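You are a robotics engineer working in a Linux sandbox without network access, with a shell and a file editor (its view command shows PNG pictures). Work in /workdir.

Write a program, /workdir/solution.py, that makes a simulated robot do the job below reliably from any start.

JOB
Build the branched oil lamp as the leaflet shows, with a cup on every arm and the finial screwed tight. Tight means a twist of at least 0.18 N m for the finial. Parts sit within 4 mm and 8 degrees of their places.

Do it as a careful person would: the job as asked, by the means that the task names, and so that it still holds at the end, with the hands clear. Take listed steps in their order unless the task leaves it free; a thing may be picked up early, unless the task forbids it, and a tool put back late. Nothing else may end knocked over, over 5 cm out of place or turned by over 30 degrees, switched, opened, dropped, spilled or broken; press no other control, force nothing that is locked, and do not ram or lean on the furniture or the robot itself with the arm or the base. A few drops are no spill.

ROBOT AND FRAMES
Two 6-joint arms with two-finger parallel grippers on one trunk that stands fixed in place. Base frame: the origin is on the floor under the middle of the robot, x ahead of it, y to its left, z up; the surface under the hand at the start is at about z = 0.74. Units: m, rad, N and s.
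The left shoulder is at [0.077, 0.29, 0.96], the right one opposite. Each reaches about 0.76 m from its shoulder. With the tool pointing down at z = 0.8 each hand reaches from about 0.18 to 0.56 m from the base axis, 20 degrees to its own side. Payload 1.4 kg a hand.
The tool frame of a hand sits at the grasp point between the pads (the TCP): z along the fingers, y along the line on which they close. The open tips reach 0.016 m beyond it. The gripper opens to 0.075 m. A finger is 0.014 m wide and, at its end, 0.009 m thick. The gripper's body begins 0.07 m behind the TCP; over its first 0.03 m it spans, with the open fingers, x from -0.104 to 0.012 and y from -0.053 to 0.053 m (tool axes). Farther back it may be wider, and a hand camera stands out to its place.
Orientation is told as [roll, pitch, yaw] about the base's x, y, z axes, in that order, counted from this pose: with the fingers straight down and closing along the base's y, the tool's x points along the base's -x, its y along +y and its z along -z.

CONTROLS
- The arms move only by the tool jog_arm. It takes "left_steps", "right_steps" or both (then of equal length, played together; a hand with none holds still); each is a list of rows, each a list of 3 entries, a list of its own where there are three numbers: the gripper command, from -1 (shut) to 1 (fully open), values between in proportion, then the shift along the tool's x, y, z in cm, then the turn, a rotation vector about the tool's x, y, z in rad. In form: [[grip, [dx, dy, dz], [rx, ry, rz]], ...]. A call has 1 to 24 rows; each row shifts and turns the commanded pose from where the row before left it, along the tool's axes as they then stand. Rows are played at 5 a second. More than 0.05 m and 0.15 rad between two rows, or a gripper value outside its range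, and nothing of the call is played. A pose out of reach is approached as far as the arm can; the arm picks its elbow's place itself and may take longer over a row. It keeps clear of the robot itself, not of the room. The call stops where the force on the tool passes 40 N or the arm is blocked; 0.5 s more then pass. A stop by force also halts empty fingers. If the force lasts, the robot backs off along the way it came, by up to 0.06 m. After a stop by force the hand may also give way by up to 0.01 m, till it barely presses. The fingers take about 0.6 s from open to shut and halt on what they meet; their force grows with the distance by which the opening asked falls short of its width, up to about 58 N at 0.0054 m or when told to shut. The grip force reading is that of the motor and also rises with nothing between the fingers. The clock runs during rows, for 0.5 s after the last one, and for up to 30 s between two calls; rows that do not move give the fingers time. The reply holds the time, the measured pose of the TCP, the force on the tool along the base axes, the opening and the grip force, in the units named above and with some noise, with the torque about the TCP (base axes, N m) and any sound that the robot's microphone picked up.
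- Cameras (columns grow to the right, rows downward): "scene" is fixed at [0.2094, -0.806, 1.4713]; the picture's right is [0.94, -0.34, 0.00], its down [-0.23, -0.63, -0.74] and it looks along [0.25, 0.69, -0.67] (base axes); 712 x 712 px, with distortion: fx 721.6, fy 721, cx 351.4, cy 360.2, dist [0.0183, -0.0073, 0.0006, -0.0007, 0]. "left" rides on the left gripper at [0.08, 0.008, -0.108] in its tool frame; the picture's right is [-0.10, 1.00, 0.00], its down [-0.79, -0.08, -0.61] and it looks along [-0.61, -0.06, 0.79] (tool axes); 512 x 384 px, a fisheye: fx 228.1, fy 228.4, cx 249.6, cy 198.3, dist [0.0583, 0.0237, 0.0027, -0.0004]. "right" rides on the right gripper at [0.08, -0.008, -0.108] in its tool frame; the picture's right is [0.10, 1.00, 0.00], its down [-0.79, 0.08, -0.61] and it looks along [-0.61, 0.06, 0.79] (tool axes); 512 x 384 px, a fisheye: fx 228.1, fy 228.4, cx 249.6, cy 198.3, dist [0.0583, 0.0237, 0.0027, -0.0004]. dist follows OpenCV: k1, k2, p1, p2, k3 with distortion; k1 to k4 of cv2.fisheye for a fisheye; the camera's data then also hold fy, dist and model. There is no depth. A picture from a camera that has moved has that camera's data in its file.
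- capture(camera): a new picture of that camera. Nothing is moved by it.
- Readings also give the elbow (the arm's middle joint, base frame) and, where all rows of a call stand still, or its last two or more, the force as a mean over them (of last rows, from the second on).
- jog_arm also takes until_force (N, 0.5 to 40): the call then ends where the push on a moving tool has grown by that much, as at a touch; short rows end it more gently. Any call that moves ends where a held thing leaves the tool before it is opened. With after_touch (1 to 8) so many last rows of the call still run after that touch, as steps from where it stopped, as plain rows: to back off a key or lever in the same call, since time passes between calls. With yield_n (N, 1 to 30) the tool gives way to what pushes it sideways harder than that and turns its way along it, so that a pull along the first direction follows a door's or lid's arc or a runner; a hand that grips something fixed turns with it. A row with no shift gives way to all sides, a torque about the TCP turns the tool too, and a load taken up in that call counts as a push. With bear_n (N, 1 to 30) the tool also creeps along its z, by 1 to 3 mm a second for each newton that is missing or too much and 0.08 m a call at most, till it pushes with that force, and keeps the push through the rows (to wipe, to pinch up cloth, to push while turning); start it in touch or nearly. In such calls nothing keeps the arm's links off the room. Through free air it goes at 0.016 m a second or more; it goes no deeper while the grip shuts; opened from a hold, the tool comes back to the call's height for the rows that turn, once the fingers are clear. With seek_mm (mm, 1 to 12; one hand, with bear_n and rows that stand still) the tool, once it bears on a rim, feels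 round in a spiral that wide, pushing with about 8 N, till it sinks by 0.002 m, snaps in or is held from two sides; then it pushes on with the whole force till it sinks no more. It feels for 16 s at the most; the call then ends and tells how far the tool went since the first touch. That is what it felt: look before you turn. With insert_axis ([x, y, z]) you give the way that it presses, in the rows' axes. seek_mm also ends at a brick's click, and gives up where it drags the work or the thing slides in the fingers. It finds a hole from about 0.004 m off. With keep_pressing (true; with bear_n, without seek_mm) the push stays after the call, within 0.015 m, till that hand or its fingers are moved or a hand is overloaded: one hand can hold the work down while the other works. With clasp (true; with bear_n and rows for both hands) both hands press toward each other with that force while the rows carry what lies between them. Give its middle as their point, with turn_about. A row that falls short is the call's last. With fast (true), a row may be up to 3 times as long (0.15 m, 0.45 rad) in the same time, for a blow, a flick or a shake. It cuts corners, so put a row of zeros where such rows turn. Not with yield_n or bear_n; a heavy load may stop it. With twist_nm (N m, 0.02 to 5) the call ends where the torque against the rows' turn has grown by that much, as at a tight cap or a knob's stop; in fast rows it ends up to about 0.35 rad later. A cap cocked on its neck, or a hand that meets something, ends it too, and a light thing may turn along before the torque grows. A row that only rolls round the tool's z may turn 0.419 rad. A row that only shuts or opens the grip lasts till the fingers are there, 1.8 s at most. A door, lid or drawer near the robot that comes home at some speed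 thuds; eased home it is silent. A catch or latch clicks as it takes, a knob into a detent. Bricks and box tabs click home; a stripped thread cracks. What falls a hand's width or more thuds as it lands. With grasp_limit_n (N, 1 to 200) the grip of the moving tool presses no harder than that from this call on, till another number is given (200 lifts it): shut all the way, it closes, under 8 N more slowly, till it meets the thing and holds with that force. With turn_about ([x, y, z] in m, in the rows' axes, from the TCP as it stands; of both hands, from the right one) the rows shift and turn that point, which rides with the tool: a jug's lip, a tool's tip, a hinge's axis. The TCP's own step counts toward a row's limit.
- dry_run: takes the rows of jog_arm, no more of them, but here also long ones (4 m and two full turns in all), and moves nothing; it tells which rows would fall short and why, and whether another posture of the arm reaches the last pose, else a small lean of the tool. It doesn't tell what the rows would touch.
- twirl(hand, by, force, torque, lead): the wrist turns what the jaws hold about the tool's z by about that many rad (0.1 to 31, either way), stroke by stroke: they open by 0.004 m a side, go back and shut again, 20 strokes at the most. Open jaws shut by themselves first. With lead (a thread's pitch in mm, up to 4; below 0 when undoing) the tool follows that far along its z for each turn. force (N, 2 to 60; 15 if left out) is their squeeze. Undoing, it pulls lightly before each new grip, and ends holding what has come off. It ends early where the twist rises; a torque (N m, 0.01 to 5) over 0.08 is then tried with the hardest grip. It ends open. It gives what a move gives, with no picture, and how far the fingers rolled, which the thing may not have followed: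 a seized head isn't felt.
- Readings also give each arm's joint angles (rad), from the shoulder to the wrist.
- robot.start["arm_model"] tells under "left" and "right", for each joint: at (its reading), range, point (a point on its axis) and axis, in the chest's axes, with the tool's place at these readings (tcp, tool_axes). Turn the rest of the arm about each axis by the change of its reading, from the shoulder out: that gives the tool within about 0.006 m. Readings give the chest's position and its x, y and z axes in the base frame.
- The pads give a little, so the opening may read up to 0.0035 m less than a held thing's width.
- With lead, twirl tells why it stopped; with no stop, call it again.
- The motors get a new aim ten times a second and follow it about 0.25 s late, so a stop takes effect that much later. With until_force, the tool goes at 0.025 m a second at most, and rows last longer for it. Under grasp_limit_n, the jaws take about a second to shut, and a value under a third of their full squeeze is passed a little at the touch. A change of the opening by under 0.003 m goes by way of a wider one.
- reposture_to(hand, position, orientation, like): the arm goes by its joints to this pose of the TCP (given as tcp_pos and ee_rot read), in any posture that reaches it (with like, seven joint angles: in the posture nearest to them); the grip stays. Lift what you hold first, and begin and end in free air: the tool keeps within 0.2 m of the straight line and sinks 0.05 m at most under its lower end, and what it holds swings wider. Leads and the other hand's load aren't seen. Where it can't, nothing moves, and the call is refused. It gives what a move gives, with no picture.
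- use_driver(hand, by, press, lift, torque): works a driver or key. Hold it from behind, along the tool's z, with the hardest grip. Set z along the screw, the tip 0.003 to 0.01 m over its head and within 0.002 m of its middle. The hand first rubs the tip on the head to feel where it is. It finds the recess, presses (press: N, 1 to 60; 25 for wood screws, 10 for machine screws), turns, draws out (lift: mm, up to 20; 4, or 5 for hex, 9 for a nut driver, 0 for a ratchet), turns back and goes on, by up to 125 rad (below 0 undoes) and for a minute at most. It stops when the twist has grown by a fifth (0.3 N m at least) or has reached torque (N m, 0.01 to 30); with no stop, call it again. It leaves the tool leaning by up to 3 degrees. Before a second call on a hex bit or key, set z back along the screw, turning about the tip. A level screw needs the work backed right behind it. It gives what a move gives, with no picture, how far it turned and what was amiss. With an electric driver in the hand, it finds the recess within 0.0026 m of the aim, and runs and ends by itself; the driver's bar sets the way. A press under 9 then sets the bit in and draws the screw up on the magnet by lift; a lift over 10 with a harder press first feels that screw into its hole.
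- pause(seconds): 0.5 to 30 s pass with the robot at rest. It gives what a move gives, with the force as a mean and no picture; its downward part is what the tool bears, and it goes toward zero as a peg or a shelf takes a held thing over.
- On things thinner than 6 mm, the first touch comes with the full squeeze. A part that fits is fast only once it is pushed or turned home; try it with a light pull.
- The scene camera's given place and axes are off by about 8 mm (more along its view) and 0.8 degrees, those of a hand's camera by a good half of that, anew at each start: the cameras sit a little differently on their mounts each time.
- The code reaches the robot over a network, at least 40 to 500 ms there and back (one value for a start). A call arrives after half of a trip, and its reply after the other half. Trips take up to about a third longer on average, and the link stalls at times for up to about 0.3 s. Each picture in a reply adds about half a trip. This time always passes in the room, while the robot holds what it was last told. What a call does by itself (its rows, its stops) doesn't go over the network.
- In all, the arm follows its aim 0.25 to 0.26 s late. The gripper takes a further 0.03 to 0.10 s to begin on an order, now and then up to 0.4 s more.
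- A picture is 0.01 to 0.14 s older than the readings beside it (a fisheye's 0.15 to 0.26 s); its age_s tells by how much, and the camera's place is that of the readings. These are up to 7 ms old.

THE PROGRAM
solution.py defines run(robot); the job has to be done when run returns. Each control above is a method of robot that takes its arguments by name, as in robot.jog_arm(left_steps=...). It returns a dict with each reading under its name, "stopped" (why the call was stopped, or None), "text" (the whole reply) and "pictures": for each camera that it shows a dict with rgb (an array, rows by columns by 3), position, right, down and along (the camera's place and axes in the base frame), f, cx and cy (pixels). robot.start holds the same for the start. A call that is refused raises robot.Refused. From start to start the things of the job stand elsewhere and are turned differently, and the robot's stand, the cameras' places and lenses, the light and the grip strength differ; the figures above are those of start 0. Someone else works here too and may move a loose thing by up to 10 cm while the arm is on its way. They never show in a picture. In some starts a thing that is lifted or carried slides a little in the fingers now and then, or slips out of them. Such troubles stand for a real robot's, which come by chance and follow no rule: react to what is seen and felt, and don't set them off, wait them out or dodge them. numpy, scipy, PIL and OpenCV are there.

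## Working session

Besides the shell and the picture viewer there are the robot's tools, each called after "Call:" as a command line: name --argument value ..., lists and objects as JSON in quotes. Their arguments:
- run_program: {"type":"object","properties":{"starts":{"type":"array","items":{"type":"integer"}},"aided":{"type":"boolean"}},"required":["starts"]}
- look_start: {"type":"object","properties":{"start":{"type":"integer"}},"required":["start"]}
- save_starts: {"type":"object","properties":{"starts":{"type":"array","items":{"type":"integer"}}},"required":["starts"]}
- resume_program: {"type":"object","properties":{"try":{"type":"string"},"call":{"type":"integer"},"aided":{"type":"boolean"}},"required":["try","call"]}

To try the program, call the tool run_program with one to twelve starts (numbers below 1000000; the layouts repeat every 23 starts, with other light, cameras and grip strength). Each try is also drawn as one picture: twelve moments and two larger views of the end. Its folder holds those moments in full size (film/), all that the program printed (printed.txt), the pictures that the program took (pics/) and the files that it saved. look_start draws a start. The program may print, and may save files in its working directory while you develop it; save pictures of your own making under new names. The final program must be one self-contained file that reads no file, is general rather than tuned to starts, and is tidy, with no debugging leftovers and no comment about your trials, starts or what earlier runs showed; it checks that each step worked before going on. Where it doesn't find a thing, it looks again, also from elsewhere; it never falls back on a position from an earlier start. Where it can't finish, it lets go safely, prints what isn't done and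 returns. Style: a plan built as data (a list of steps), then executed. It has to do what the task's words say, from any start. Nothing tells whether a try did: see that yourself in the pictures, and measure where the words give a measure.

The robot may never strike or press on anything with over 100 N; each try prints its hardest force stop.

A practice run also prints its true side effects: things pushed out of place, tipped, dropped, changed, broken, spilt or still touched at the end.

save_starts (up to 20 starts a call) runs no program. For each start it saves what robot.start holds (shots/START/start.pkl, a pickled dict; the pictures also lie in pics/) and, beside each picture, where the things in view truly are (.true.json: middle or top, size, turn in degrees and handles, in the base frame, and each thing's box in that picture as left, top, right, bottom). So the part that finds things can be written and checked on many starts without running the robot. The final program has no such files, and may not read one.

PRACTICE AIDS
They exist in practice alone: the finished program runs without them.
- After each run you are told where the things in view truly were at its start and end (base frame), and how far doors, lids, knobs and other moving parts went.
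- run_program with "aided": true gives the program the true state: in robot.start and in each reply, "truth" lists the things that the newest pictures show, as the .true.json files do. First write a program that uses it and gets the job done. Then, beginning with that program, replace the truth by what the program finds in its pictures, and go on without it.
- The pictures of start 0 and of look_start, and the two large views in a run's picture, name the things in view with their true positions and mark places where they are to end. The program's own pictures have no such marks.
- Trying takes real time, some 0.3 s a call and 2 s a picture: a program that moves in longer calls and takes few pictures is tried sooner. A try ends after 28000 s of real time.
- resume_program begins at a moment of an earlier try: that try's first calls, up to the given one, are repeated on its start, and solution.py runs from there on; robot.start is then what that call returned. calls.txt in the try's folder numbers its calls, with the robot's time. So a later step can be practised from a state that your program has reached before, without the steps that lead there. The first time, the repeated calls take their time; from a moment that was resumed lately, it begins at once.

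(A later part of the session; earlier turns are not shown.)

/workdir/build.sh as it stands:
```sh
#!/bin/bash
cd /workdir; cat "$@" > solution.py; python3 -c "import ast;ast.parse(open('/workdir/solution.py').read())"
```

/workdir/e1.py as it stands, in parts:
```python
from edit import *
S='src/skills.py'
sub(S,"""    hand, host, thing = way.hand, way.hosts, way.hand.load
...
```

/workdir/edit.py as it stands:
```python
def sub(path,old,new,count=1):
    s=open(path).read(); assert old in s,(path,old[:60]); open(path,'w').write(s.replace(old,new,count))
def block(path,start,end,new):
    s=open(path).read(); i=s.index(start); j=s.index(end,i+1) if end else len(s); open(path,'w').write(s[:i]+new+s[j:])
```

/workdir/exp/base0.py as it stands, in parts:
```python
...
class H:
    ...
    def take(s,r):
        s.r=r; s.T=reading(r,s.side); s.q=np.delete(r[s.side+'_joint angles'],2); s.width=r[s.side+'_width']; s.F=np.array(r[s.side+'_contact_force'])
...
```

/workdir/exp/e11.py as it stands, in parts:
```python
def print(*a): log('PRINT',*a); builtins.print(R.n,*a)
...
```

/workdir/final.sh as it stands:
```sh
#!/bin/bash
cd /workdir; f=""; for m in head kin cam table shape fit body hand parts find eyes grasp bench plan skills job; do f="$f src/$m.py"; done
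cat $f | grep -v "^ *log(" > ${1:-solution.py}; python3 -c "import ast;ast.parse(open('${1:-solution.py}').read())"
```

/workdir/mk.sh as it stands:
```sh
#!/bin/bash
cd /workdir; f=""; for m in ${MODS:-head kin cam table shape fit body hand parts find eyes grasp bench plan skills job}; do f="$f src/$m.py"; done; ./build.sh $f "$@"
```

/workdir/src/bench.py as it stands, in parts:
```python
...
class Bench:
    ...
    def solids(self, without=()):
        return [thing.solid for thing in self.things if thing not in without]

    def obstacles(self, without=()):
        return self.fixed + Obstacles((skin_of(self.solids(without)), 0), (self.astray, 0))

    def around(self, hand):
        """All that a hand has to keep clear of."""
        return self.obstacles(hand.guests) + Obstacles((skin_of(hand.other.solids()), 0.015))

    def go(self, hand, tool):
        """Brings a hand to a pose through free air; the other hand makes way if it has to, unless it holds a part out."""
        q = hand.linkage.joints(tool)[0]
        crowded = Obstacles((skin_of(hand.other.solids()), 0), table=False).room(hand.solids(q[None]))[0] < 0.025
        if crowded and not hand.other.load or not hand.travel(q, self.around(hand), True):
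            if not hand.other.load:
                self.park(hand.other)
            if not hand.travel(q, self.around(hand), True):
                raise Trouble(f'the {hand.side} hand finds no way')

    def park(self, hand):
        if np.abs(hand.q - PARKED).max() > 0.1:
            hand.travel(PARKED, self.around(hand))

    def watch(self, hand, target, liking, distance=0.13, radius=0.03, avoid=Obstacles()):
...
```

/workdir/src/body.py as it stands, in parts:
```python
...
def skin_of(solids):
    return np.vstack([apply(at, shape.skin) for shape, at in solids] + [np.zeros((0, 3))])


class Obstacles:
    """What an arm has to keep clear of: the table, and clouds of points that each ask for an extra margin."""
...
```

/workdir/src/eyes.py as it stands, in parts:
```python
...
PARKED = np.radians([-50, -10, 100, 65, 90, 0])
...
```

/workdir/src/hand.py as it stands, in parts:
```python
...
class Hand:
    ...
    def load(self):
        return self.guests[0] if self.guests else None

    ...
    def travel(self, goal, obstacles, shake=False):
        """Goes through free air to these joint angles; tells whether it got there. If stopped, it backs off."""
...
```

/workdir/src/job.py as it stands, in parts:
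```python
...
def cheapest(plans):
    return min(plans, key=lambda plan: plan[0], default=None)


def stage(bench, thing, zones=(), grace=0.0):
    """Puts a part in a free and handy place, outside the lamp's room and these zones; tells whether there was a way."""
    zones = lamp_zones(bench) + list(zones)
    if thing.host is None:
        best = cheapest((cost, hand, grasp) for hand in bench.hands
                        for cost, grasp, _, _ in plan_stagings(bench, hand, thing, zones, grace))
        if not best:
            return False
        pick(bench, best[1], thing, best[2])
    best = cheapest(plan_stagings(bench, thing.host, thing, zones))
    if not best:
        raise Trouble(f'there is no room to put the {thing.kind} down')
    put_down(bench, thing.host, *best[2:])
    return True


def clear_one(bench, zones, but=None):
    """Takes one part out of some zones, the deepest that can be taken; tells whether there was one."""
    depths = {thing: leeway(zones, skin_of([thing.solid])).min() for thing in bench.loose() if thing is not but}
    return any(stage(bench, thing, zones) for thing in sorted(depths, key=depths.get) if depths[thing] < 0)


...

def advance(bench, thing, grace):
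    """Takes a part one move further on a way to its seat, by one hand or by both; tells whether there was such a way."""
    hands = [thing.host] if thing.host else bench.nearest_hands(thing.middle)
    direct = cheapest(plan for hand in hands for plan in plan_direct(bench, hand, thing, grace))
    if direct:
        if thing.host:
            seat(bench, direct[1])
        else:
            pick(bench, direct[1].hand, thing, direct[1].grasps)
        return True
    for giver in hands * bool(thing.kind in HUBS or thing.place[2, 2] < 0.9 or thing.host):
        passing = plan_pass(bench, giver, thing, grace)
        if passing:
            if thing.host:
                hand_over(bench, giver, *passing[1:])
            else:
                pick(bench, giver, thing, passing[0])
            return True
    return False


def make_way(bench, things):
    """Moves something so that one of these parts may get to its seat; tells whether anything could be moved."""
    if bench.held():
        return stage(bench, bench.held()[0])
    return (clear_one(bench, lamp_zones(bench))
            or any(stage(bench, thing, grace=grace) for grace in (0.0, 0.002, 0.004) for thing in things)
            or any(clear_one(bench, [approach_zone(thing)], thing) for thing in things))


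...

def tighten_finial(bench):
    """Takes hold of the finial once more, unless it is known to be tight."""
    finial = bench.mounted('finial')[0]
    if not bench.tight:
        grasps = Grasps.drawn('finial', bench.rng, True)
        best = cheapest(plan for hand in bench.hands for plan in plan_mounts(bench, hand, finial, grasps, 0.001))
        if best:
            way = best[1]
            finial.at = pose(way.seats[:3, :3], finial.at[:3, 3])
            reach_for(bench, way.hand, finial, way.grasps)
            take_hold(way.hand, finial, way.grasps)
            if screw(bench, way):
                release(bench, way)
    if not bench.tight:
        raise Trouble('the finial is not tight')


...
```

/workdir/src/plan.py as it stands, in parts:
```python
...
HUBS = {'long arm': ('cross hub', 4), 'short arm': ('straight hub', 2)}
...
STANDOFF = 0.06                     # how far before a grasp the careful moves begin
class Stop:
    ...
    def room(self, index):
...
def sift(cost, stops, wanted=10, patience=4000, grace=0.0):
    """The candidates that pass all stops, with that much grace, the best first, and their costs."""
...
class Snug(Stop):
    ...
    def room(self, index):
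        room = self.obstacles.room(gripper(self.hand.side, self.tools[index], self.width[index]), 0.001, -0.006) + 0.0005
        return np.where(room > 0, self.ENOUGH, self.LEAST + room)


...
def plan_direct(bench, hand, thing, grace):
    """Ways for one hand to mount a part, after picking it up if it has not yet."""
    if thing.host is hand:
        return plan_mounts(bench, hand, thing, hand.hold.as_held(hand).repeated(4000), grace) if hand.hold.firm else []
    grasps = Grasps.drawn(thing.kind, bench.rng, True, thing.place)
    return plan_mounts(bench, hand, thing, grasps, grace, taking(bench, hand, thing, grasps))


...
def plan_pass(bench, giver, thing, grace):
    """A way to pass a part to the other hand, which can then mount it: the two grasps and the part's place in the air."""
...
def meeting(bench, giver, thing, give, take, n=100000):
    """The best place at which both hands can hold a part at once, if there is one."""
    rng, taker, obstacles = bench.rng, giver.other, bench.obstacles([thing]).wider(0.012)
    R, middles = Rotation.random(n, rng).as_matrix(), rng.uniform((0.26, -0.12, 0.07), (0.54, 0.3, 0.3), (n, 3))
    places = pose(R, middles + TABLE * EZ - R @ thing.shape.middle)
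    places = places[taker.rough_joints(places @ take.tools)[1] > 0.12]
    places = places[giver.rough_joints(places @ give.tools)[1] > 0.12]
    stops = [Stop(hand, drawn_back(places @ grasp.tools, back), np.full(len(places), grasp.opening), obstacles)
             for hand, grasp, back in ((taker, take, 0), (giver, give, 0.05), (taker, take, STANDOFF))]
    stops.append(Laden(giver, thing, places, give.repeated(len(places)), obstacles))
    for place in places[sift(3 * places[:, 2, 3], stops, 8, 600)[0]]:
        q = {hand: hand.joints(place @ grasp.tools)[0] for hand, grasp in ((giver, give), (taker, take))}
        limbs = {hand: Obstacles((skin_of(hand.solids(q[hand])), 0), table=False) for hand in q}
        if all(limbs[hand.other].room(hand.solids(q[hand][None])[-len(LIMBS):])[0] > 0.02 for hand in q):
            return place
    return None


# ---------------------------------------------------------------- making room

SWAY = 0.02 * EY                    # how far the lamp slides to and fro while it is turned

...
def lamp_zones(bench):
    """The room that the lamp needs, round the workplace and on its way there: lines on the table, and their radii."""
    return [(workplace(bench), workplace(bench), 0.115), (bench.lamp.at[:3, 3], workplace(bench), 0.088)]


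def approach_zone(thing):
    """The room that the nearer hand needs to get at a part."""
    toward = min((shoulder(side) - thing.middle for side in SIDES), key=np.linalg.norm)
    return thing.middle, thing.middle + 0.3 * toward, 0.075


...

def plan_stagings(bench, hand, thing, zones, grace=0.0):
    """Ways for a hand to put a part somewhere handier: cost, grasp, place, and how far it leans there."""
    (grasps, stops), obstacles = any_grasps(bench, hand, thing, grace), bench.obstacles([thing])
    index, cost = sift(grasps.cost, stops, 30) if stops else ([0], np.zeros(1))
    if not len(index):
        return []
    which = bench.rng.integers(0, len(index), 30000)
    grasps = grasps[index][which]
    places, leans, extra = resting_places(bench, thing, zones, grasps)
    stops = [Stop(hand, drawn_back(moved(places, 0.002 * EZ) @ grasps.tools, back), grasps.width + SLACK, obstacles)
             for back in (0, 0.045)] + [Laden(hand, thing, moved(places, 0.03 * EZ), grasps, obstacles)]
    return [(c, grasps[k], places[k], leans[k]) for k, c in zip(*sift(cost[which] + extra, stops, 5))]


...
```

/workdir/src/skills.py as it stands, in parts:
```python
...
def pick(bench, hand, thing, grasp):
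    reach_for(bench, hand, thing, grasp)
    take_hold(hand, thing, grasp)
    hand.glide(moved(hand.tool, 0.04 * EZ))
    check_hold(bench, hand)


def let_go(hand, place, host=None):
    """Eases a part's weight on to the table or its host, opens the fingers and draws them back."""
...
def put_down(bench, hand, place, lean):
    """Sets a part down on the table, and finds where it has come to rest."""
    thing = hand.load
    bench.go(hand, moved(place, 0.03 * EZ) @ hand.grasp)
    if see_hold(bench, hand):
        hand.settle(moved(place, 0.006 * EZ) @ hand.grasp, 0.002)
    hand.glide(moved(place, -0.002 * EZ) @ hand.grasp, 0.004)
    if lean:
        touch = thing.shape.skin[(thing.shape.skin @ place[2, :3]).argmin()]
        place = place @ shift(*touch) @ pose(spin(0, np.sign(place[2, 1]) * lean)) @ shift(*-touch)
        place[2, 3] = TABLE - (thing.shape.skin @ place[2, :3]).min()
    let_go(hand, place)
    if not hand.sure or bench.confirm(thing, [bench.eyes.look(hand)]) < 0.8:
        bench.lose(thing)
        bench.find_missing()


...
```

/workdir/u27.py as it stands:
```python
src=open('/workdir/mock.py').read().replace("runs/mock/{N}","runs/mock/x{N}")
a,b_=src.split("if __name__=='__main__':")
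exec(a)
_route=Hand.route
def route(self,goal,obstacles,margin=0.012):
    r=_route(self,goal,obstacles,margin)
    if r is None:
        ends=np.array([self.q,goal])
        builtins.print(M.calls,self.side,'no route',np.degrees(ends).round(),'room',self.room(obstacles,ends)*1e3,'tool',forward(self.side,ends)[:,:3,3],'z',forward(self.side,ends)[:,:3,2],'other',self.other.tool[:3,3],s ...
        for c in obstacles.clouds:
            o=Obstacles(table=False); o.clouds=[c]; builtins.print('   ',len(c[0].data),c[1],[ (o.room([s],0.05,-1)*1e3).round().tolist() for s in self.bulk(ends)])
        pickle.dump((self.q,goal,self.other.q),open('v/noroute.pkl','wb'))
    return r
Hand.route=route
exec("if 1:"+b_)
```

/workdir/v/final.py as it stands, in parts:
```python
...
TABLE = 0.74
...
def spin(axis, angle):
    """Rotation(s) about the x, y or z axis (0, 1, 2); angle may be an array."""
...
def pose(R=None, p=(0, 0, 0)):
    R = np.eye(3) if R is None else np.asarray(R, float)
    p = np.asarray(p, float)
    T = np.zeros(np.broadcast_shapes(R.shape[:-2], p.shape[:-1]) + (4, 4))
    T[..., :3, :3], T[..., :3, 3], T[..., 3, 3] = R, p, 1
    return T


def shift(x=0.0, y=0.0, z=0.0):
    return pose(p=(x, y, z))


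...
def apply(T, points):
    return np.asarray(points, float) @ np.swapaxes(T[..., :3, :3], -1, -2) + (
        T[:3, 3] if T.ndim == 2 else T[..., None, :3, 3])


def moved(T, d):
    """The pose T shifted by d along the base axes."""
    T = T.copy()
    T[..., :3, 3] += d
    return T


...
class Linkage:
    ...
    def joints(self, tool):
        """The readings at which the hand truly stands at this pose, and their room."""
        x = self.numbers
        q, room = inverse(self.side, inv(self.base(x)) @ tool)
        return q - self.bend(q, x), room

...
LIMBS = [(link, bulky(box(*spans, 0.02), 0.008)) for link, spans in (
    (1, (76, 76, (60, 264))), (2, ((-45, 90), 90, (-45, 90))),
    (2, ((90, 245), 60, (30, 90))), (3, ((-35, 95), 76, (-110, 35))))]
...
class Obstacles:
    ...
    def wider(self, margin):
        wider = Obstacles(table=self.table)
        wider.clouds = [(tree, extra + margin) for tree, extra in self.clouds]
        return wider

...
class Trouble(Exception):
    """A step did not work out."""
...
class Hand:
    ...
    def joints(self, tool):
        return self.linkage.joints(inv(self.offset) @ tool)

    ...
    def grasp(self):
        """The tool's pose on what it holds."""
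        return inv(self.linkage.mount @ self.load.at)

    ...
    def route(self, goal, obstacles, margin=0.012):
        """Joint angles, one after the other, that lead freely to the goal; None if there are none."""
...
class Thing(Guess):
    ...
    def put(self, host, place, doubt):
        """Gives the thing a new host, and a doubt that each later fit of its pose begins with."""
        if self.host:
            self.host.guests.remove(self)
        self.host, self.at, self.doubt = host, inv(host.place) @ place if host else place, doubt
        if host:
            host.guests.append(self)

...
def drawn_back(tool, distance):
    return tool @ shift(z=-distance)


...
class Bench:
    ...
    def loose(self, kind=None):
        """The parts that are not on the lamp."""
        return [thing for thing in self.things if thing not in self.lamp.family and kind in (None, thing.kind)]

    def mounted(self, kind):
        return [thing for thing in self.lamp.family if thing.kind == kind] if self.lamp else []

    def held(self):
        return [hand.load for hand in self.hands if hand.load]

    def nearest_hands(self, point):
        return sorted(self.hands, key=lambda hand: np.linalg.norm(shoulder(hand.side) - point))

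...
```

```bash
cd /workdir; export OMP_NUM_THREADS=1; python3 - <<'E'
from edit import *
p='src/bench.py'
sub(p,'''    def around(self, hand):
        """All that a hand has to keep clear of."""
        return self.obstacles(hand.guests) + Obstacles((skin_of(hand.other.solids()), 0.015))
''','''    def around(self, hand, narrowly=False):
        """All that a hand has to keep clear of; the other arm gets a wider berth, unless there is no room for it."""
        return self.obstacles(hand.guests) + Obstacles((skin_of(hand.other.solids()), 0.002 if narrowly else 0.015))
''')
sub(p,"""            if not hand.travel(q, self.around(hand), True):
                raise""","""            if not hand.travel(q, self.around(hand, narrowly=True), True):
                raise""")
sub(p,"""        if np.abs(hand.q - PARKED).max() > 0.1:
            hand.travel(PARKED, self.around(hand))
""","""        if np.abs(hand.q - PARKED).max() > 0.1 and not hand.travel(PARKED, self.around(hand)):
            hand.travel(PARKED, self.around(hand, narrowly=True))
""")
E
grep -v "VP\|width\|fit\|off \|tap\|WARN\|plugged\|sits\| end " runs/mock/32.txt | cut -c1-110 | sed 's/cpu [0-9.]*//' | awk 'NR<175' | grep -v "plan_direct.* 0$"
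```

```text
0 find the parts
4 place the foot
4    plan_stagings left cup[ 0.3  -0.02]  50
4    plan_stagings right cup[ 0.3  -0.02]  50
11    pick left cup[ 0.3  -0.02]  
11    plan_stagings left cup[ 0.3  -0.02]  50
18    put_down left  
18    plan_stagings left cup[ 0.44 -0.  ]  50
18    plan_stagings right cup[ 0.44 -0.  ]  50
25    pick left cup[ 0.44 -0.  ]  
25    plan_stagings left cup[ 0.44 -0.  ]  50
32    put_down left  
32    plan_slides left  54
32    plan_slides right  52
39   slid [-2.5691  1.5245 -1.2592 -0.1982 -0.4197 -0.35  ] [-0.8  1.3  0.2] 0.009
49   felt [-0.25    0.2501  0.0001] [0. 0. 0.] 0.0 [-9.7303 -9.7309 -8.0005]
57    slide left  
57 mount dish 1 of 1
57    plan_direct right dish[ 0.7  -0.51]  4
64    pick right dish[ 0.7  -0.51]  
64    plan_direct right dish[ 0.7  -0.51]  109
86    seat right pivot -0.12 drop 0.000  
86 mount short baluster 1 of 1
86    plan_direct right short baluster[ 0.45 -0.4 ]  54
93    pick right short baluster[ 0.45 -0.4 ]  
93    plan_direct right short baluster[ 0.45 -0.4 ]  258
118    seat right pivot -0.88 drop 0.000  
118 mount cross hub 1 of 1
118    plan_direct right cross hub[ 0.39 -0.68]  235
125    pick right cross hub[ 0.39 -0.68]  
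125    plan_direct right cross hub[ 0.39 -0.68]  101
146    seat right pivot -0.78 drop 0.000  
146 mount long arm 1 of 4
146    plan_pass left long arm[0.27 0.07]  
146    plan_pass right long arm[0.27 0.07]  
146    plan_pass right long arm[ 0.63 -0.19]  
146    plan_pass left long arm[ 0.63 -0.19]  
146    plan_pass left long arm[0.64 0.03]  
146    plan_pass right long arm[0.64 0.03]  
146    plan_pass left long arm[0.65 0.08]  
146    plan_pass right long arm[0.65 0.08]  
146    plan_stagings left long arm[0.27 0.07]  32
146    plan_stagings right long arm[0.27 0.07]  6
153    pick left long arm[0.28 0.07]  
153    plan_stagings left long arm[0.28 0.07]  17
160    put_down left  
160    plan_pass right long arm[ 0.63 -0.19]  
160    plan_pass left long arm[ 0.63 -0.19]  
160    plan_pass left long arm[0.64 0.03]  
160    plan_pass right long arm[0.64 0.03]  
160    plan_pass left long arm[0.65 0.08]  
160    plan_pass right long arm[0.65 0.08]  
160    plan_pass left long arm[0.56 0.31]  True
167    pick left long arm[0.56 0.31]  
167    plan_pass left long arm[0.56 0.31]  True
178    hand_over left  
178    plan_direct right long arm[0.47 0.05]  50
190    seat right pivot -0.00 drop 0.000  
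190 mount long arm 2 of 4
190    plan_pass right long arm[ 0.63 -0.19]  
190    plan_pass left long arm[ 0.63 -0.19]  
190    plan_pass left long arm[0.64 0.03]  
190    plan_pass right long arm[0.64 0.03]  
190    plan_pass left long arm[0.65 0.08]  
190    plan_pass right long arm[0.65 0.08]  
190    plan_stagings left long arm[ 0.63 -0.19]  0
190    plan_stagings right long arm[ 0.63 -0.19]  37
199    pick right long arm[ 0.63 -0.19]  
199    plan_stagings right long arm[ 0.63 -0.19]  46
206    put_down right  
206    plan_pass right long arm[ 0.61 -0.13]  
206    plan_pass left long arm[ 0.61 -0.13]  
206    plan_pass left long arm[0.64 0.03]  
206    plan_pass right long arm[0.64 0.03]  
206    plan_pass left long arm[0.65 0.08]  
206    plan_pass right long arm[0.65 0.08]  
206    plan_stagings left long arm[ 0.61 -0.13]  0
206    plan_stagings right long arm[ 0.61 -0.13]  40
212    pick right long arm[ 0.61 -0.13]  
212    plan_stagings right long arm[ 0.61 -0.13]  44
218    put_down right  
218    plan_pass right long arm[ 0.61 -0.13]  
218    plan_pass left long arm[ 0.61 -0.13]  
218    plan_pass left long arm[0.64 0.03]  
218    plan_pass right long arm[0.64 0.03]  
218    plan_pass left long arm[0.65 0.08]  
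218    plan_pass right long arm[0.65 0.08]  
218    plan_stagings left long arm[ 0.61 -0.13]  0
218    plan_stagings right long arm[ 0.61 -0.13]  40
224    pick right long arm[ 0.61 -0.13]  
224    plan_stagings right long arm[ 0.61 -0.13]  38
231    put_down right  
231    plan_pass left long arm[0.64 0.03]  
231    plan_pass right long arm[0.64 0.03]  
231    plan_pass left long arm[0.65 0.08]  
231    plan_pass right long arm[0.65 0.08]  
231    plan_pass left long arm[0.51 0.27]  True
240    pick left long arm[0.52 0.27]  
240    plan_pass left long arm[0.52 0.27]  True
251    hand_over left  
251    plan_direct right long arm[0.39 0.14]  50
262    seat right pivot -0.00 drop 0.000  
262 mount long arm 3 of 4
262    plan_pass left long arm[0.64 0.03]  
262    plan_pass right long arm[0.64 0.03]  
262    plan_pass left long arm[0.65 0.08]  
262    plan_pass right long arm[0.65 0.08]  
262    plan_stagings left long arm[0.64 0.03]  50
262    plan_stagings right long arm[0.64 0.03]  0
269    pick left long arm[0.65 0.03]  
269    plan_stagings left long arm[0.65 0.03]  50
276    put_down left  
276    plan_pass left long arm[0.65 0.08]  
276    plan_pass right long arm[0.65 0.08]  
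276    plan_pass left long arm[0.55 0.31]  True
283    pick left long arm[0.56 0.31]  
283    plan_pass left long arm[0.56 0.31]  True
293    hand_over left  
293    plan_direct right long arm[0.45 0.21]  50
305    seat right pivot -0.00 drop 0.000  
```

```bash
cd /workdir; grep  "pick\|put_down\|mount \|hand_over\|seat " runs/mock/32.txt | cut -c1-110 | sed 's/cpu [0-9.]*//' | awk '$1>305' | grep -v "put_down\|seat" | awk '{printf "%s; ", $0}' | tr -s ' '; echo; cat v/mock.txt | tail -n +13; python3 - <<'E'
import pickle
B=pickle.load(open('/workdir/ds/32_bench.pkl','rb'))
for k,at in B['things']: print(k,at[:3,3].round(2),end='; ')
print(B['top'][1][:3,3], B['top'][0]['skin'].max(0),[a[:3,3] for s,a in B['rack']])
E
```

```text
312 pick left long arm[0.65 0.08] ; 325 pick left long arm[0.56 0.31] ; 338 hand_over left ; 349 mount cup 1 of 6; 356 pick right cup[ 0.54 -0.09] ; 368 mount cup 2 of 6; 376 pick right cup[ 0.53 -0.02] ; 387 mount cup 3 of 6; 394 pick right cup[ 0.48 -0.26] ; 408 mount cup 4 of 6; 417 pick right cup[ 0.55 -0.19] ; 428 mount tall baluster 1 of 1; 435 pick right tall baluster[ 0.6 -0.38] ; 451 mount straight hub 1 of 1; 458 pick right straight hub[ 0.35 -0.37] ; 472 mount short arm 1 of 2; 479 pick left short arm[0.39 0.26] ; 492 pick left short arm[0.38 0.27] ; 504 pick left short arm[0.38 0.27] ; 516 pick left short arm[0.38 0.27] ; 530 pick left short arm[0.38 0.27] ; 542 pick left short arm[0.38 0.27] ; 554 pick left short arm[0.38 0.27] ; 566 pick left short arm[0.38 0.27] ; 578 pick left short arm[0.38 0.27] ; 590 pick left short arm[0.37 0.27] ; 600 hand_over left ; 612 mount short arm 2 of 2; 621 pick right short arm[0.29 0.19] ; 637 pick left short arm[0.38 0.28] ; 649 pick left short arm[0.38 0.27] ; 661 pick left short arm[0.37 0.27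] ; 673 pick left short arm[0.38 0.27] ; 685 pick left short arm[0.38 0.27] ; 698 pick left short arm[0.37 0.27] ; 710 pick left short arm[0.38 0.27] ; 723 pick left short arm[0.38 0.27] ; 735 pick left short arm[0.38 0.27] ; 748 pick left short arm[0.38 0.27] ; 760 pick left short arm[0.38 0.27] ; 772 pick left short arm[0.39 0.27] ; 786 pick left short arm[0.38 0.27] ; 786 mount dish 1 of 1; 786 mount short baluster 1 of 1; 786 mount cross hub 1 of 1; 786 mount long arm 1 of 4; 786 mount long arm 2 of 4; 786 mount long arm 3 of 4; 786 mount long arm 4 of 4; 786 mount cup 1 of 6; 786 mount cup 2 of 6; 786 mount cup 3 of 6; 786 mount cup 4 of 6; 786 mount tall baluster 1 of 1; 786 mount straight hub 1 of 1; 786 mount short arm 1 of 2; 786 mount short arm 2 of 2; 798 hand_over left ; 810 mount cup 5 of 6; 817 pick left cup[0.44 0.34] ; 829 mount cup 6 of 6; 836 pick left cup[0.34 0.35] ; 848 mount bowl 1 of 1; 855 pick right bowl[ 0.53 -0.56] ; 869 mount finial 1 of 1; 876 pick right finial[ 0.56 -0.27] ; 
36 all calls 606 rows 6778 pics 298 cpu 89 {'pick': 25, 'put_down': 6, 'tight': 29, 'slide': 1, 'hand_over': 5, 'noview': 1}
short baluster [ 0.45 -0.4   0.74]; cup [ 0.44 -0.    0.74]; cup [ 0.48 -0.26  0.74]; tall baluster [ 0.59 -0.38  0.74]; cup [ 0.53 -0.02  0.74]; cup [ 0.54 -0.09  0.74]; cup [ 0.55 -0.19  0.74]; straight hub [ 0.35 -0.37  0.74]; bowl [ 0.53 -0.56  0.74]; finial [ 0.56 -0.27  0.74]; short arm [0.36 0.26 0.75]; cup [ 0.3  -0.02  0.74]; long arm [ 0.63 -0.15  0.75]; dish [ 0.7  -0.51  0.74]; cross hub [ 0.39 -0.68  0.74]; short arm [0.29 0.17 0.75]; long arm [0.63 0.08 0.75]; foot [ 0.34 -0.19  0.74]; long arm [0.26 0.03 0.74]; long arm [0.61 0.1  0.75]; [ 0.58442539 -0.23676795  0.74      ] [ 0.34846907  0.65152382 -0.001     ] [array([0.43811269,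 0.14083537, 0.73994782])]
```

```bash
cd /workdir; export OMP_NUM_THREADS=1; python3 - <<'E'
from edit import *
sub('src/job.py',"""            or any(stage(bench, thing, grace=grace) for grace in (0.0, 0.002, 0.004) for thing in things)
""","""            or any(stage(bench, thing, [(thing.middle, thing.middle, 0.0)], grace)
                   for grace in (0.0, 0.002, 0.004) for thing in things)
""")
E
sleep 420; cat v/mock.txt | tail -n +13;  pgrep -af mock.py
```

```text
36 all calls 606 rows 6778 pics 298 cpu 89 {'pick': 25, 'put_down': 6, 'tight': 29, 'slide': 1, 'hand_over': 5, 'noview': 1}
35 all calls 767 rows 8279 pics 353 cpu 182 {'slide': 3, 'tight': 40, 'pick': 34, 'put_down': 15, 'hand_over': 5}
37 all calls 653 rows 7319 pics 319 cpu 116 {'pick': 28, 'put_down': 9, 'tight': 33, 'slide': 1, 'hand_over': 6}
38 all calls 583 rows 6677 pics 294 cpu 62 {'pick': 23, 'put_down': 4, 'slide': 1, 'hand_over': 6, 'tight': 26}
39 all calls 640 rows 7163 pics 309 cpu 80 {'pick': 26, 'put_down': 7, 'slide': 1, 'hand_over': 6, 'tight': 29}
40 all calls 771 rows 8441 pics 360 cpu 233 {'pick': 36, 'put_down': 17, 'slide': 1, 'hand_over': 6, 'tight': 36}
41 all calls 700 rows 7741 pics 339 cpu 171 {'pick': 32, 'tight': 35, 'put_down': 13, 'slide': 1, 'hand_over': 6}
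42 FAIL [mount long arm 4 of 4] calls 311 rows 3316 pics 132 cpu 58 {'pick': 14, 'put_down': 8, 'tight': 3, 'slide': 1, 'hand_over': 2}
6100 xargs -n1 -P2 python3 mock.py
```

```bash
cd /workdir; cat > ms.sh <<'E'
#!/bin/bash
grep  "pick\|mount \|hand_over\|slide \|place the" runs/mock/$1.txt | grep -v "plan_" | cut -c1-110 | sed 's/cpu [0-9.]*//; s/^[0-9]* *//; s/mount /#/; s/ of [0-9]//; s/pick //; s/right/R/; s/left/L/; s/hand_over/HO/' | uniq | awk '{printf "%s; ", $0}' | tr -s ' '; echo
E
chmod +x ms.sh; ./ms.sh 42; tail -22 runs/mock/42.txt | cut -c1-150 | grep -v "^[0-9]* mount.*[0-9]$"; ./ms.sh 40; ./ms.sh 35
```

```text
place the foot; R cup[ 0.42 -0.16] ; R finial[ 0.28 -0.1 ] ; L cup[ 0.36 -0.02] ; L long arm[ 0.45 -0.03] ; R tall baluster[ 0.32 -0.21] ; R cup[ 0.41 -0.24] ; L long arm[0.26 0.02] ; slide R ; #dish 1; R dish[ 0.61 -0.4 ] ; #short baluster 1; R short baluster[ 0.28 -0.45] ; #cross hub 1; R cross hub[ 0.44 -0.5 ] ; #long arm 1; L long arm[0.34 0.15] ; HO L ; #long arm 2; L long arm[0.57 0.33] ; #long arm 3; L long arm[0.3 0.46] ; HO L ; #long arm 4; L long arm[0.52 0.43] ; #long arm 4: the R hand finds no way; place the foot; #dish 1; #short baluster 1; #cross hub 1; #long arm 1; #long arm 2; #long arm 3; #long arm 4; #long arm 4: the R hand finds no way; 
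290    plan_direct right long arm[0.52 0.43] cpu 0.1 0
290    plan_pass left long arm[0.52 0.43] cpu 4.4 True
296   width 6.9 of 6.9
297    pick left long arm[0.52 0.43] cpu 0.1 
297    plan_direct left long arm[0.52 0.43] cpu 0.0 0
297    plan_pass left long arm[0.52 0.43] cpu 1.6 True
301 mount long arm 4 of 4: the right hand finds no way
301 find the parts
301 place the foot
301    plan_direct left long arm[0.5  0.06] cpu 0.0 0
301    plan_pass left long arm[0.5  0.06] cpu 2.3 True
303 mount long arm 4 of 4: the right hand finds no way
303    plan_stagings left long arm[0.51 0.12] cpu 0.1 19
307    WARN glide room -2.0 left let_go put_down
310    put_down left cpu 0.1 
place the foot; R cup[ 0.29 -0.06] ; L cup[ 0.44 -0. ] ; slide L ; #dish 1; R dish[ 0.52 -0.38] ; #short baluster 1; R short baluster[ 0.65 -0.23] ; #cross hub 1; R cross hub[ 0.53 -0.56] ; #long arm 1; L long arm[0.65 0.22] ; HO L ; #long arm 2; L long arm[0.34 0.39] ; HO L ; #long arm 3; L long arm[0.26 0.07] ; L long arm[0.33 0.43] ; HO L ; #long arm 4; L long arm[0.67 0.07] ; L long arm[0.33 0.43] ; HO L ; #cup 1; L cup[0.37 0.12] ; #cup 2; R cup[0.3 0.15] ; #cup 3; L cup[0.52 0.1 ] ; #cup 4; R cup[ 0.32 -0.4 ] ; #tall baluster 1; R tall baluster[ 0.4 -0.33] ; #straight hub 1; R straight hub[ 0.32 -0.54] ; #short arm 1; L short arm[ 0.6 -0.1] ; L short arm[0.41 0.1 ] ; L short arm[0.32 0.09] ; L short arm[0.42 0.1 ] ; R short arm[0.32 0.1 ] ; L short arm[0.42 0.1 ] ; L short arm[0.32 0.1 ] ; L short arm[0.42 0.1 ] ; L short arm[0.32 0.1 ] ; L short arm[0.42 0.1 ] ; L short arm[0.32 0.09] ; L short arm[0.42 0.1 ] ; L short arm[0.32 0.1 ] ; HO L ; #short arm 1: the short arm does not get to its seat; place the foot; #dish 1; #short baluster 1; #cross hub 1; #long arm 1; #long arm 2; #long arm 3; #long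 arm 4; #cup 1; #cup 2; #cup 3; #cup 4; #tall baluster 1; #straight hub 1; #short arm 1; #short arm 2; L short arm[0.56 0.34] ; L short arm[0.35 0.45] ; HO L ; #cup 5; L cup[0.59 0.12] ; #cup 6; L cup[0.45 0.39] ; #bowl 1; R bowl[ 0.68 -0.36] ; #finial 1; R finial[ 0.33 -0.3 ] ; 
place the foot; slide L ; #dish 1; R dish[ 0.64 -0.43] ; #short baluster 1; R short baluster[ 0.43 -0.26] ; #cross hub 1; R cross hub[ 0.26 -0.39] ; #long arm 1; L long arm[0.39 0.28] ; #long arm 2; L long arm[0.31 0.27] ; L long arm[0.28 0.47] ; HO L ; #long arm 3; L long arm[0.6 0.21] ; L long arm[0.29 0.46] ; HO L ; #long arm 4; L long arm[0.56 0.25] ; L long arm[0.29 0.47] ; HO L ; #cup 1; R cup[0.42 0.03] ; #cup 2; L cup[0.36 0.07] ; #cup 3; R cup[0.24 0.02] ; #cup 4; R cup[ 0.59 -0.1 ] ; #tall baluster 1; R tall baluster[ 0.28 -0.3 ] ; #straight hub 1; R straight hub[ 0.31 -0.58] ; #short arm 1; L short arm[0.43 0.43] ; HO L ; #short arm 2; L short arm[0.52 0.04] ; L short arm[0.44 0.43] ; L short arm[0.43 0.43] ; L short arm[0.42 0.43] ; L short arm[0.41 0.43] ; L short arm[0.4 0.43] ; HO L ; #short arm 2: the short arm does not get to its seat; place the foot; #dish 1; #short baluster 1; #cross hub 1; #long arm 1; #long arm 2; #long arm 3; #long arm 4; #cup 1; #cup 2; #cup 3; #cup 4; #tall baluster 1; #straight hub 1; #short arm 1; #short arm 2; #cup 5; R cup[0.37 0.15] ; #cup 6; R cup[0.24 0.18] ; #bowl 1; R bowl[ 0.46 -0.37] ; #finial 1; R finial[ 0.39 -0.32] ; 
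```

```bash
cd /workdir; export OMP_NUM_THREADS=1; sed -i 's/^        for c in obstacles.clouds:/        for c in obstacles.clouds*(M.calls!=LAST[0] or LAST[1]!=obstacles.clouds[-1][1]):/; s/^        pickle.dump.*/        LAST[:]=M.calls,obstacles.clouds[-1][1]/; s/^_route=Hand.route/_route=Hand.route; LAST=[0,0]/; s/^        builtins.print(M.calls,self.side/        if LAST[0]!=M.calls: builtins.print(M.calls,self.side/' u27.py; timeout 500 python3 u27.py 42 2>&1 | cut -c1-260 | head -40; tail -n 3 v/mock.txt
```

```text
301 right no route [[-50. -10. 100.  65.  90.   0.]
 [ 61.  55.  92. -32. 145. -81.]] room [30.    -6.085] tool [[ 0.2397 -0.5154  1.044 ]
 [ 0.4638  0.0926  0.8767]] z [[ 0.2729 -0.3296 -0.9038]
 [ 0.9694  0.0571 -0.2388]] other [0.4884 0.0499 0.8863] [ 0.317   0.2171 -0.9232]
    19257 0.001 [[50.0, 50.0], [50.0, 50.0], [50.0, 50.0], [50.0, 50.0], [50.0, 50.0], [50.0, 50.0], [50.0, 50.0], [50.0, 50.0], [50.0, 50.0], [50.0, 50.0]]
    5037 0 [[50.0, 50.0], [50.0, 50.0], [50.0, 50.0], [50.0, 50.0], [50.0, 50.0], [50.0, 50.0], [50.0, 35.0], [50.0, 28.0], [50.0, 50.0], [50.0, 44.0]]
    10434 0 [[50.0, 50.0], [50.0, 50.0], [50.0, 50.0], [50.0, 50.0], [50.0, 19.0], [50.0, 19.0], [50.0, 50.0], [50.0, 50.0], [50.0, 50.0], [50.0, 50.0]]
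    1873 0.015 [[50.0, 2.0], [50.0, 28.0], [50.0, 6.0], [50.0, -6.0], [50.0, -3.0], [50.0, 6.0], [50.0, 50.0], [50.0, 50.0], [50.0, 50.0], [50.0, 24.0]]
    19257 0.001 [[50.0, 50.0], [50.0, 50.0], [50.0, 50.0], [50.0, 50.0], [50.0, 50.0], [50.0, 50.0], [50.0, 50.0], [50.0, 50.0], [50.0, 50.0], [50.0, 50.0]]
    5037 0 [[50.0, 50.0], [50.0, 50.0], [50.0, 50.0], [50.0, 50.0], [50.0, 50.0], [50.0, 50.0], [50.0, 35.0], [50.0, 28.0], [50.0, 50.0], [50.0, 44.0]]
    10434 0 [[50.0, 50.0], [50.0, 50.0], [50.0, 50.0], [50.0, 50.0], [50.0, 19.0], [50.0, 19.0], [50.0, 50.0], [50.0, 50.0], [50.0, 50.0], [50.0, 50.0]]
    1873 0.002 [[50.0, 15.0], [50.0, 50.0], [50.0, 19.0], [50.0, 7.0], [50.0, 10.0], [50.0, 19.0], [50.0, 50.0], [50.0, 50.0], [50.0, 50.0], [50.0, 37.0]]
303 right no route [[-50. -10. 100.  65.  90.   0.]
 [ 61.  54.  90. -31. 130. -90.]] room [ 30.     -10.0342] tool [[ 0.2397 -0.5154  1.044 ]
 [ 0.4684  0.141   0.8814]] z [[ 0.2729 -0.3296 -0.9038]
 [ 0.9013  0.3045 -0.3083]] other [0.5032 0.1095 0.8913] [ 0.2108  0.1992 -0.957 ]
    19257 0.001 [[50.0, 50.0], [50.0, 50.0], [50.0, 50.0], [50.0, 50.0], [50.0, 50.0], [50.0, 50.0], [50.0, 50.0], [50.0, 50.0], [50.0, 50.0], [50.0, 50.0]]
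    5037 0 [[50.0, 50.0], [50.0, 50.0], [50.0, 50.0], [50.0, 50.0], [50.0, 50.0], [50.0, 50.0], [50.0, 36.0], [50.0, 29.0], [50.0, 50.0], [50.0, 50.0]]
    10434 0 [[50.0, 50.0], [50.0, 50.0], [50.0, 50.0], [50.0, 50.0], [50.0, 18.0], [50.0, 18.0], [50.0, 50.0], [50.0, 50.0], [50.0, 50.0], [50.0, 50.0]]
    1873 0.015 [[50.0, 0.0], [50.0, 25.0], [50.0, 4.0], [50.0, -10.0], [50.0, -4.0], [50.0, 5.0], [50.0, 50.0], [50.0, 50.0], [50.0, 50.0], [50.0, 37.0]]
    19257 0.001 [[50.0, 50.0], [50.0, 50.0], [50.0, 50.0], [50.0, 50.0], [50.0, 50.0], [50.0, 50.0], [50.0, 50.0], [50.0, 50.0], [50.0, 50.0], [50.0, 50.0]]
    5037 0 [[50.0, 50.0], [50.0, 50.0], [50.0, 50.0], [50.0, 50.0], [50.0, 50.0], [50.0, 50.0], [50.0, 36.0], [50.0, 29.0], [50.0, 50.0], [50.0, 50.0]]
    10434 0 [[50.0, 50.0], [50.0, 50.0], [50.0, 50.0], [50.0, 50.0], [50.0, 18.0], [50.0, 18.0], [50.0, 50.0], [50.0, 50.0], [50.0, 50.0], [50.0, 50.0]]
    1873 0.002 [[50.0, 13.0], [50.0, 50.0], [50.0, 17.0], [50.0, 3.0], [50.0, 9.0], [50.0, 18.0], [50.0, 50.0], [50.0, 50.0], [50.0, 50.0], [50.0, 50.0]]
42 FAIL [mount long arm 4 of 4] calls 311 rows 3316 pics 132 cpu 52 {'pick': 14, 'put_down': 8, 'tight': 3, 'slide': 1, 'hand_over': 2}
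42 FAIL [mount long arm 4 of 4] calls 311 rows 3316 pics 132 cpu 58 {'pick': 14, 'put_down': 8, 'tight': 3, 'slide': 1, 'hand_over': 2}
43 all calls 593 rows 6775 pics 293 cpu 99 {'pick': 23, 'tight': 28, 'put_down': 4, 'slide': 1, 'hand_over': 6, 'noview': 1}
44 all calls 580 rows 6565 pics 289 cpu 75 {'slide': 1, 'pick': 22, 'hand_over': 6, 'put_down': 3, 'tight': 27}
```

```bash
cd /workdir; export OMP_NUM_THREADS=1; python3 - <<'E'
from edit import *
p='src/plan.py'
sub(p,'''    """The best place at which both hands can hold a part at once, if there is one."""
''','''    """The best place at which both hands can hold a part at once, and to which the taker finds its way, if there is one."""
''')
block(p,"    for place in places[sift(3 * places","\n\n# ---------------------------------------------------------------- making room",'''    routes = 0
    for place in places[sift(3 * places[:, 2, 3], stops, 8, 600)[0]]:
        q = {hand: hand.joints(place @ grasp.tools)[0] for hand, grasp in ((giver, give), (taker, take))}
        limbs = {hand: Obstacles((skin_of(hand.solids(q[hand])), 0), table=False) for hand in q}
        if routes < 5 and all(limbs[hand.other].room(hand.solids(q[hand][None])[-len(LIMBS):])[0] > 0.02 for hand in q):
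            routes, before = routes + 1, taker.joints(drawn_back(place @ take.tools, STANDOFF))[0]
            if taker.route(before, bench.obstacles([thing]) + limbs[giver].wider(0.008)) is not None:
                return place
    return None
''')
sub(p,'''def plan_stagings(''','''def lain(thing, place, lean):
    """Where a part comes to lie that is let go with some lean."""
    if lean:
        touch = thing.shape.skin[(thing.shape.skin @ place[2, :3]).argmin()]
        place = place @ shift(*touch) @ pose(spin(0, np.sign(place[2, 1]) * lean)) @ shift(*-touch)
        place[2, 3] = TABLE - (thing.shape.skin @ place[2, :3]).min()
    return place


def plan_stagings(''')
p='src/skills.py'
block(p,"    if lean:\n        touch","    if not hand.sure or bench.confirm","    let_go(hand, lain(thing, place, lean))\n")
p='src/job.py'
block(p,"def stage(","def clear_one",'''def next_move(bench, thing, grace):
    """The next move of a part on a way to its seat, by one hand or by both: a skill and its arguments, or None."""
    hands = [thing.host] if thing.host else bench.nearest_hands(thing.middle)
    direct = cheapest(plan for hand in hands for plan in plan_direct(bench, hand, thing, grace))
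    if direct:
        way = direct[1]
        return (seat, way) if thing.host else (pick, way.hand, thing, way.grasps)
    for giver in hands * bool(thing.kind in HUBS or thing.place[2, 2] < 0.9 or thing.host):
        passing = plan_pass(bench, giver, thing, grace)
        if passing:
            return (hand_over, giver, *passing[1:]) if thing.host else (pick, giver, thing, passing[0])
    return None


def leads_on(bench, thing, place):
    """Whether a part would have a way to its seat if it lay at this place."""
    now = thing.host, thing.place, thing.doubt
    thing.put(None, place, thing.doubt)
    move = next_move(bench, thing, 0.0)
    thing.put(*now)
    return move is not None


def choose_staging(bench, thing, zones, grace, due):
    """A hand, grasp, place and lean to put a part down with. For one that is due, dead ends are added to the zones."""
    plans = []
    for _ in range(8):
        best = cheapest((cost, hand, *plan) for hand in ([thing.host] if thing.host else bench.hands)
                        for cost, *plan in plan_stagings(bench, hand, thing, zones, grace))
        if not best:
            break
        place = lain(thing, *best[3:])
        if not due or leads_on(bench, thing, place):
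            return best[1:]
        plans.append(best[1:])
        zones.append((apply(place, thing.shape.middle),) * 2 + (-0.01,))
    return plans[0] if plans else None


def stage(bench, thing, zones=(), grace=0.0, due=False):
    """Puts a part in a free and handy place, outside the lamp's room and these zones; tells whether there was a way."""
    narrow = lamp_zones(bench) + list(zones)
    if thing.host is None:
        plan = choose_staging(bench, thing, narrow, grace, due)
        if not plan:
            return False
        pick(bench, plan[0], thing, plan[1])
    plan = choose_staging(bench, thing, narrow, 0.0, due) or choose_staging(bench, thing, lamp_zones(bench), 0.0, False)
    if not plan:
        raise Trouble(f'there is no room to put the {thing.kind} down')
    put_down(bench, thing.host, *plan[2:])
    return True


''')
block(p,"def advance(","def tighten_finial",'''def make_way(bench, things, kind):
    """Moves something so that one of these parts may get to its seat; tells whether anything could be moved."""
    if bench.held():
        return stage(bench, things[0], due=things[0].kind == kind)
    return (clear_one(bench, lamp_zones(bench))
            or any(stage(bench, thing, [(thing.middle, thing.middle, 0.0)], grace, True)
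                   for grace in (0.0, 0.002, 0.004) for thing in things)
            or any(clear_one(bench, [approach_zone(thing)], thing) for thing in things))


def mount(bench, kind, count):
    """Brings the number of parts of a kind on the lamp up to this count. With each detour it gets less choosy."""
    detours = 0
    for _ in range(14):
        if len(bench.mounted(kind)) >= count:
            return
        things = bench.held() or sorted(bench.loose(kind), key=lambda part: np.linalg.norm(part.middle - bench.lamp.middle))
        graces = (0.0, 0.002) if bench.held() else [np.clip(0.0007 * (detours - 1), 0, 0.002)]
        moves = (next_move(bench, thing, grace) for grace in graces for thing in things if thing.kind == kind)
        skill, *arguments = next(filter(None, moves), [None])
        if skill:
            skill(bench, *arguments)
        elif make_way(bench, things, kind):
            detours += 1
        else:
            raise Trouble(f'no {kind} can be taken')
    raise Trouble(f'the {kind} does not get to its seat')


''')
E
./final.sh v/final.py; sleep 30; pgrep -af mock.py; ./mockall.sh 42 40 32 35 26; for n in 42 40 32 35; do ./ms.sh $n; done
```

```text
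26 all calls 551 rows 6241 pics 279 cpu 79 {'slide': 1, 'pick': 21, 'hand_over': 5, 'put_down': 2, 'tight': 26}
32 all calls 667 rows 7380 pics 320 cpu 253 {'pick': 28, 'put_down': 9, 'slide': 1, 'tight': 30, 'hand_over': 6}
35 all calls 648 rows 7159 pics 303 cpu 223 {'slide': 3, 'tight': 32, 'pick': 24, 'put_down': 5, 'hand_over': 5}
40 all calls 634 rows 7100 pics 305 cpu 182 {'pick': 25, 'put_down': 6, 'slide': 1, 'hand_over': 6, 'tight': 27}
42 all calls 635 rows 7118 pics 308 cpu 118 {'pick': 27, 'put_down': 8, 'tight': 29, 'slide': 1, 'hand_over': 5, 'noview': 1}
place the foot; R cup[ 0.42 -0.16] ; R finial[ 0.28 -0.1 ] ; L cup[ 0.36 -0.02] ; L long arm[ 0.45 -0.03] ; R tall baluster[ 0.32 -0.21] ; R cup[ 0.41 -0.24] ; L long arm[0.26 0.02] ; slide R ; #dish 1; R dish[ 0.61 -0.4 ] ; #short baluster 1; R short baluster[ 0.28 -0.45] ; #cross hub 1; R cross hub[ 0.44 -0.5 ] ; #long arm 1; L long arm[0.34 0.15] ; HO L ; #long arm 2; L long arm[0.57 0.33] ; #long arm 3; L long arm[0.3 0.46] ; HO L ; #long arm 4; L long arm[0.52 0.43] ; HO L ; #cup 1; R cup[ 0.56 -0.04] ; #cup 2; R cup[ 0.43 -0.34] ; #cup 3; L cup[0.44 0.14] ; #cup 4; R cup[0.59 0.07] ; #tall baluster 1; R tall baluster[ 0.33 -0.54] ; #straight hub 1; R straight hub[ 0.3 -0.3] ; #short arm 1; L short arm[0.55 0.16] ; HO L ; #short arm 2; L short arm[0.62 0.18] ; L short arm[0.43 0.14] ; HO L ; #cup 5; R cup[ 0.31 -0.62] ; #cup 6; L cup[0.43 0.43] ; #bowl 1; R bowl[ 0.61 -0.56] ; #finial 1; R finial[ 0.36 -0.41] ; 
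place the foot; R cup[ 0.29 -0.06] ; L cup[ 0.44 -0. ] ; slide L ; #dish 1; R dish[ 0.52 -0.38] ; #short baluster 1; R short baluster[ 0.65 -0.23] ; #cross hub 1; R cross hub[ 0.53 -0.56] ; #long arm 1; L long arm[0.65 0.22] ; HO L ; #long arm 2; L long arm[0.34 0.39] ; HO L ; #long arm 3; L long arm[0.26 0.07] ; L long arm[0.33 0.43] ; HO L ; #long arm 4; L long arm[0.67 0.07] ; L long arm[0.33 0.42] ; HO L ; #cup 1; L cup[0.37 0.12] ; #cup 2; R cup[0.3 0.15] ; #cup 3; L cup[0.52 0.1 ] ; #cup 4; R cup[ 0.32 -0.4 ] ; #tall baluster 1; R tall baluster[ 0.4 -0.33] ; #straight hub 1; R straight hub[ 0.32 -0.54] ; #short arm 1; L short arm[ 0.6 -0.1] ; L short arm[0.34 0.41] ; HO L ; #short arm 2; L short arm[0.56 0.34] ; L short arm[0.34 0.42] ; HO L ; #cup 5; L cup[0.59 0.12] ; #cup 6; L cup[0.45 0.39] ; #bowl 1; R bowl[ 0.68 -0.36] ; #finial 1; R finial[ 0.33 -0.3 ] ; 
place the foot; L cup[ 0.3 -0.02] ; L cup[ 0.44 -0. ] ; slide L ; #dish 1; R dish[ 0.7 -0.51] ; #short baluster 1; R short baluster[ 0.45 -0.4 ] ; #cross hub 1; R cross hub[ 0.39 -0.68] ; #long arm 1; L long arm[0.28 0.07] ; L long arm[0.55 0.31] ; HO L ; #long arm 2; R long arm[ 0.63 -0.19] ; R long arm[ 0.35 -0.29] ; HO R ; #long arm 3; L long arm[0.65 0.03] ; L long arm[0.56 0.31] ; HO L ; #long arm 4; L long arm[0.65 0.09] ; L long arm[0.55 0.3 ] ; HO L ; #cup 1; R cup[ 0.54 -0.08] ; #cup 2; R cup[ 0.53 -0.02] ; #cup 3; R cup[ 0.48 -0.26] ; #cup 4; R cup[ 0.55 -0.19] ; #tall baluster 1; R tall baluster[ 0.6 -0.38] ; #straight hub 1; R straight hub[ 0.35 -0.37] ; #short arm 1; L short arm[0.39 0.26] ; L short arm[0.33 0.27] ; HO L ; #short arm 2; R short arm[0.29 0.19] ; L short arm[0.51 0.01] ; L short arm[0.37 0.27] ; HO L ; #cup 5; L cup[0.44 0.34] ; #cup 6; L cup[0.34 0.35] ; #bowl 1; R bowl[ 0.53 -0.56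] ; #finial 1; R finial[ 0.56 -0.27] ; 
place the foot; slide L ; #dish 1; R dish[ 0.64 -0.43] ; #short baluster 1; R short baluster[ 0.43 -0.26] ; #cross hub 1; R cross hub[ 0.26 -0.39] ; #long arm 1; L long arm[0.39 0.28] ; #long arm 2; L long arm[0.31 0.27] ; L long arm[0.29 0.47] ; HO L ; #long arm 3; L long arm[0.6 0.21] ; L long arm[0.3 0.47] ; HO L ; #long arm 4; L long arm[0.56 0.25] ; L long arm[0.29 0.11] ; HO L ; #cup 1; R cup[0.42 0.03] ; #cup 2; L cup[0.36 0.07] ; #cup 3; R cup[0.24 0.02] ; #cup 4; R cup[ 0.59 -0.1 ] ; #tall baluster 1; R tall baluster[ 0.29 -0.3 ] ; #straight hub 1; R straight hub[ 0.31 -0.58] ; #short arm 1; L short arm[0.43 0.43] ; HO L ; #short arm 2; L short arm[0.52 0.04] ; L short arm[0.3 0.49] ; L short arm[0.33 0.43] ; HO L ; #cup 5; R cup[0.37 0.15] ; #cup 6; R cup[0.24 0.18] ; #bowl 1; R bowl[ 0.46 -0.37] ; #finial 1; R finial[ 0.39 -0.32] ; 
```

```bash
cd /workdir; for d in runs/026*; do echo $d $(grep "done real" $d/log.txt | tail -1) $(tail -1 $d/log.txt); done; free -m; nproc; du -sh runs; df -h /workdir | tail -1; cat exp/full.py; ./mk.sh exp/dbg.py exp/full.py exp/e11.py; grep -c "" solution.py
```

```text
runs/026_start25 733|1614 done real 1324 cpu 135 rss 423 734|1617 end real 1326 wait 1096 cpu 135
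runs/026_start26 468|1077 done real 975 cpu 110 rss 365 641|1511 end real 1365 wait 1118 cpu 156
runs/026_start30 1333|3144 done real 3490 cpu 177 rss 355 1333|3144 end real 3490 wait 3225 cpu 177
runs/026_start31 1347|3635 done real 3988 cpu 232 rss 363 1347|3635 end real 3988 wait 3663 cpu 232
runs/026_start32 1582|4191 done real 4669 cpu 356 rss 441 1582|4191 end real 4669 wait 4217 cpu 356
runs/026_start39 1241|2916 done real 3081 cpu 172 rss 359 1241|2916 end real 3081 wait 2824 cpu 172
runs/026_start40 828|1956 done real 1754 cpu 140 rss 357 1652|4107 end real 4197 wait 3575 cpu 529
runs/026_start41 1271|3060 done real 3311 cpu 201 rss 354 1271|3060 end real 3311 wait 3018 cpu 201
               total        used        free      shared  buff/cache   available
Mem:            3987         375        3289          13         574        3611
Swap:              0           0           0
2
6.3G	runs
/dev/vda        252G  8.3G   73G  11% /
STACK_ONLY=[]
3124
```

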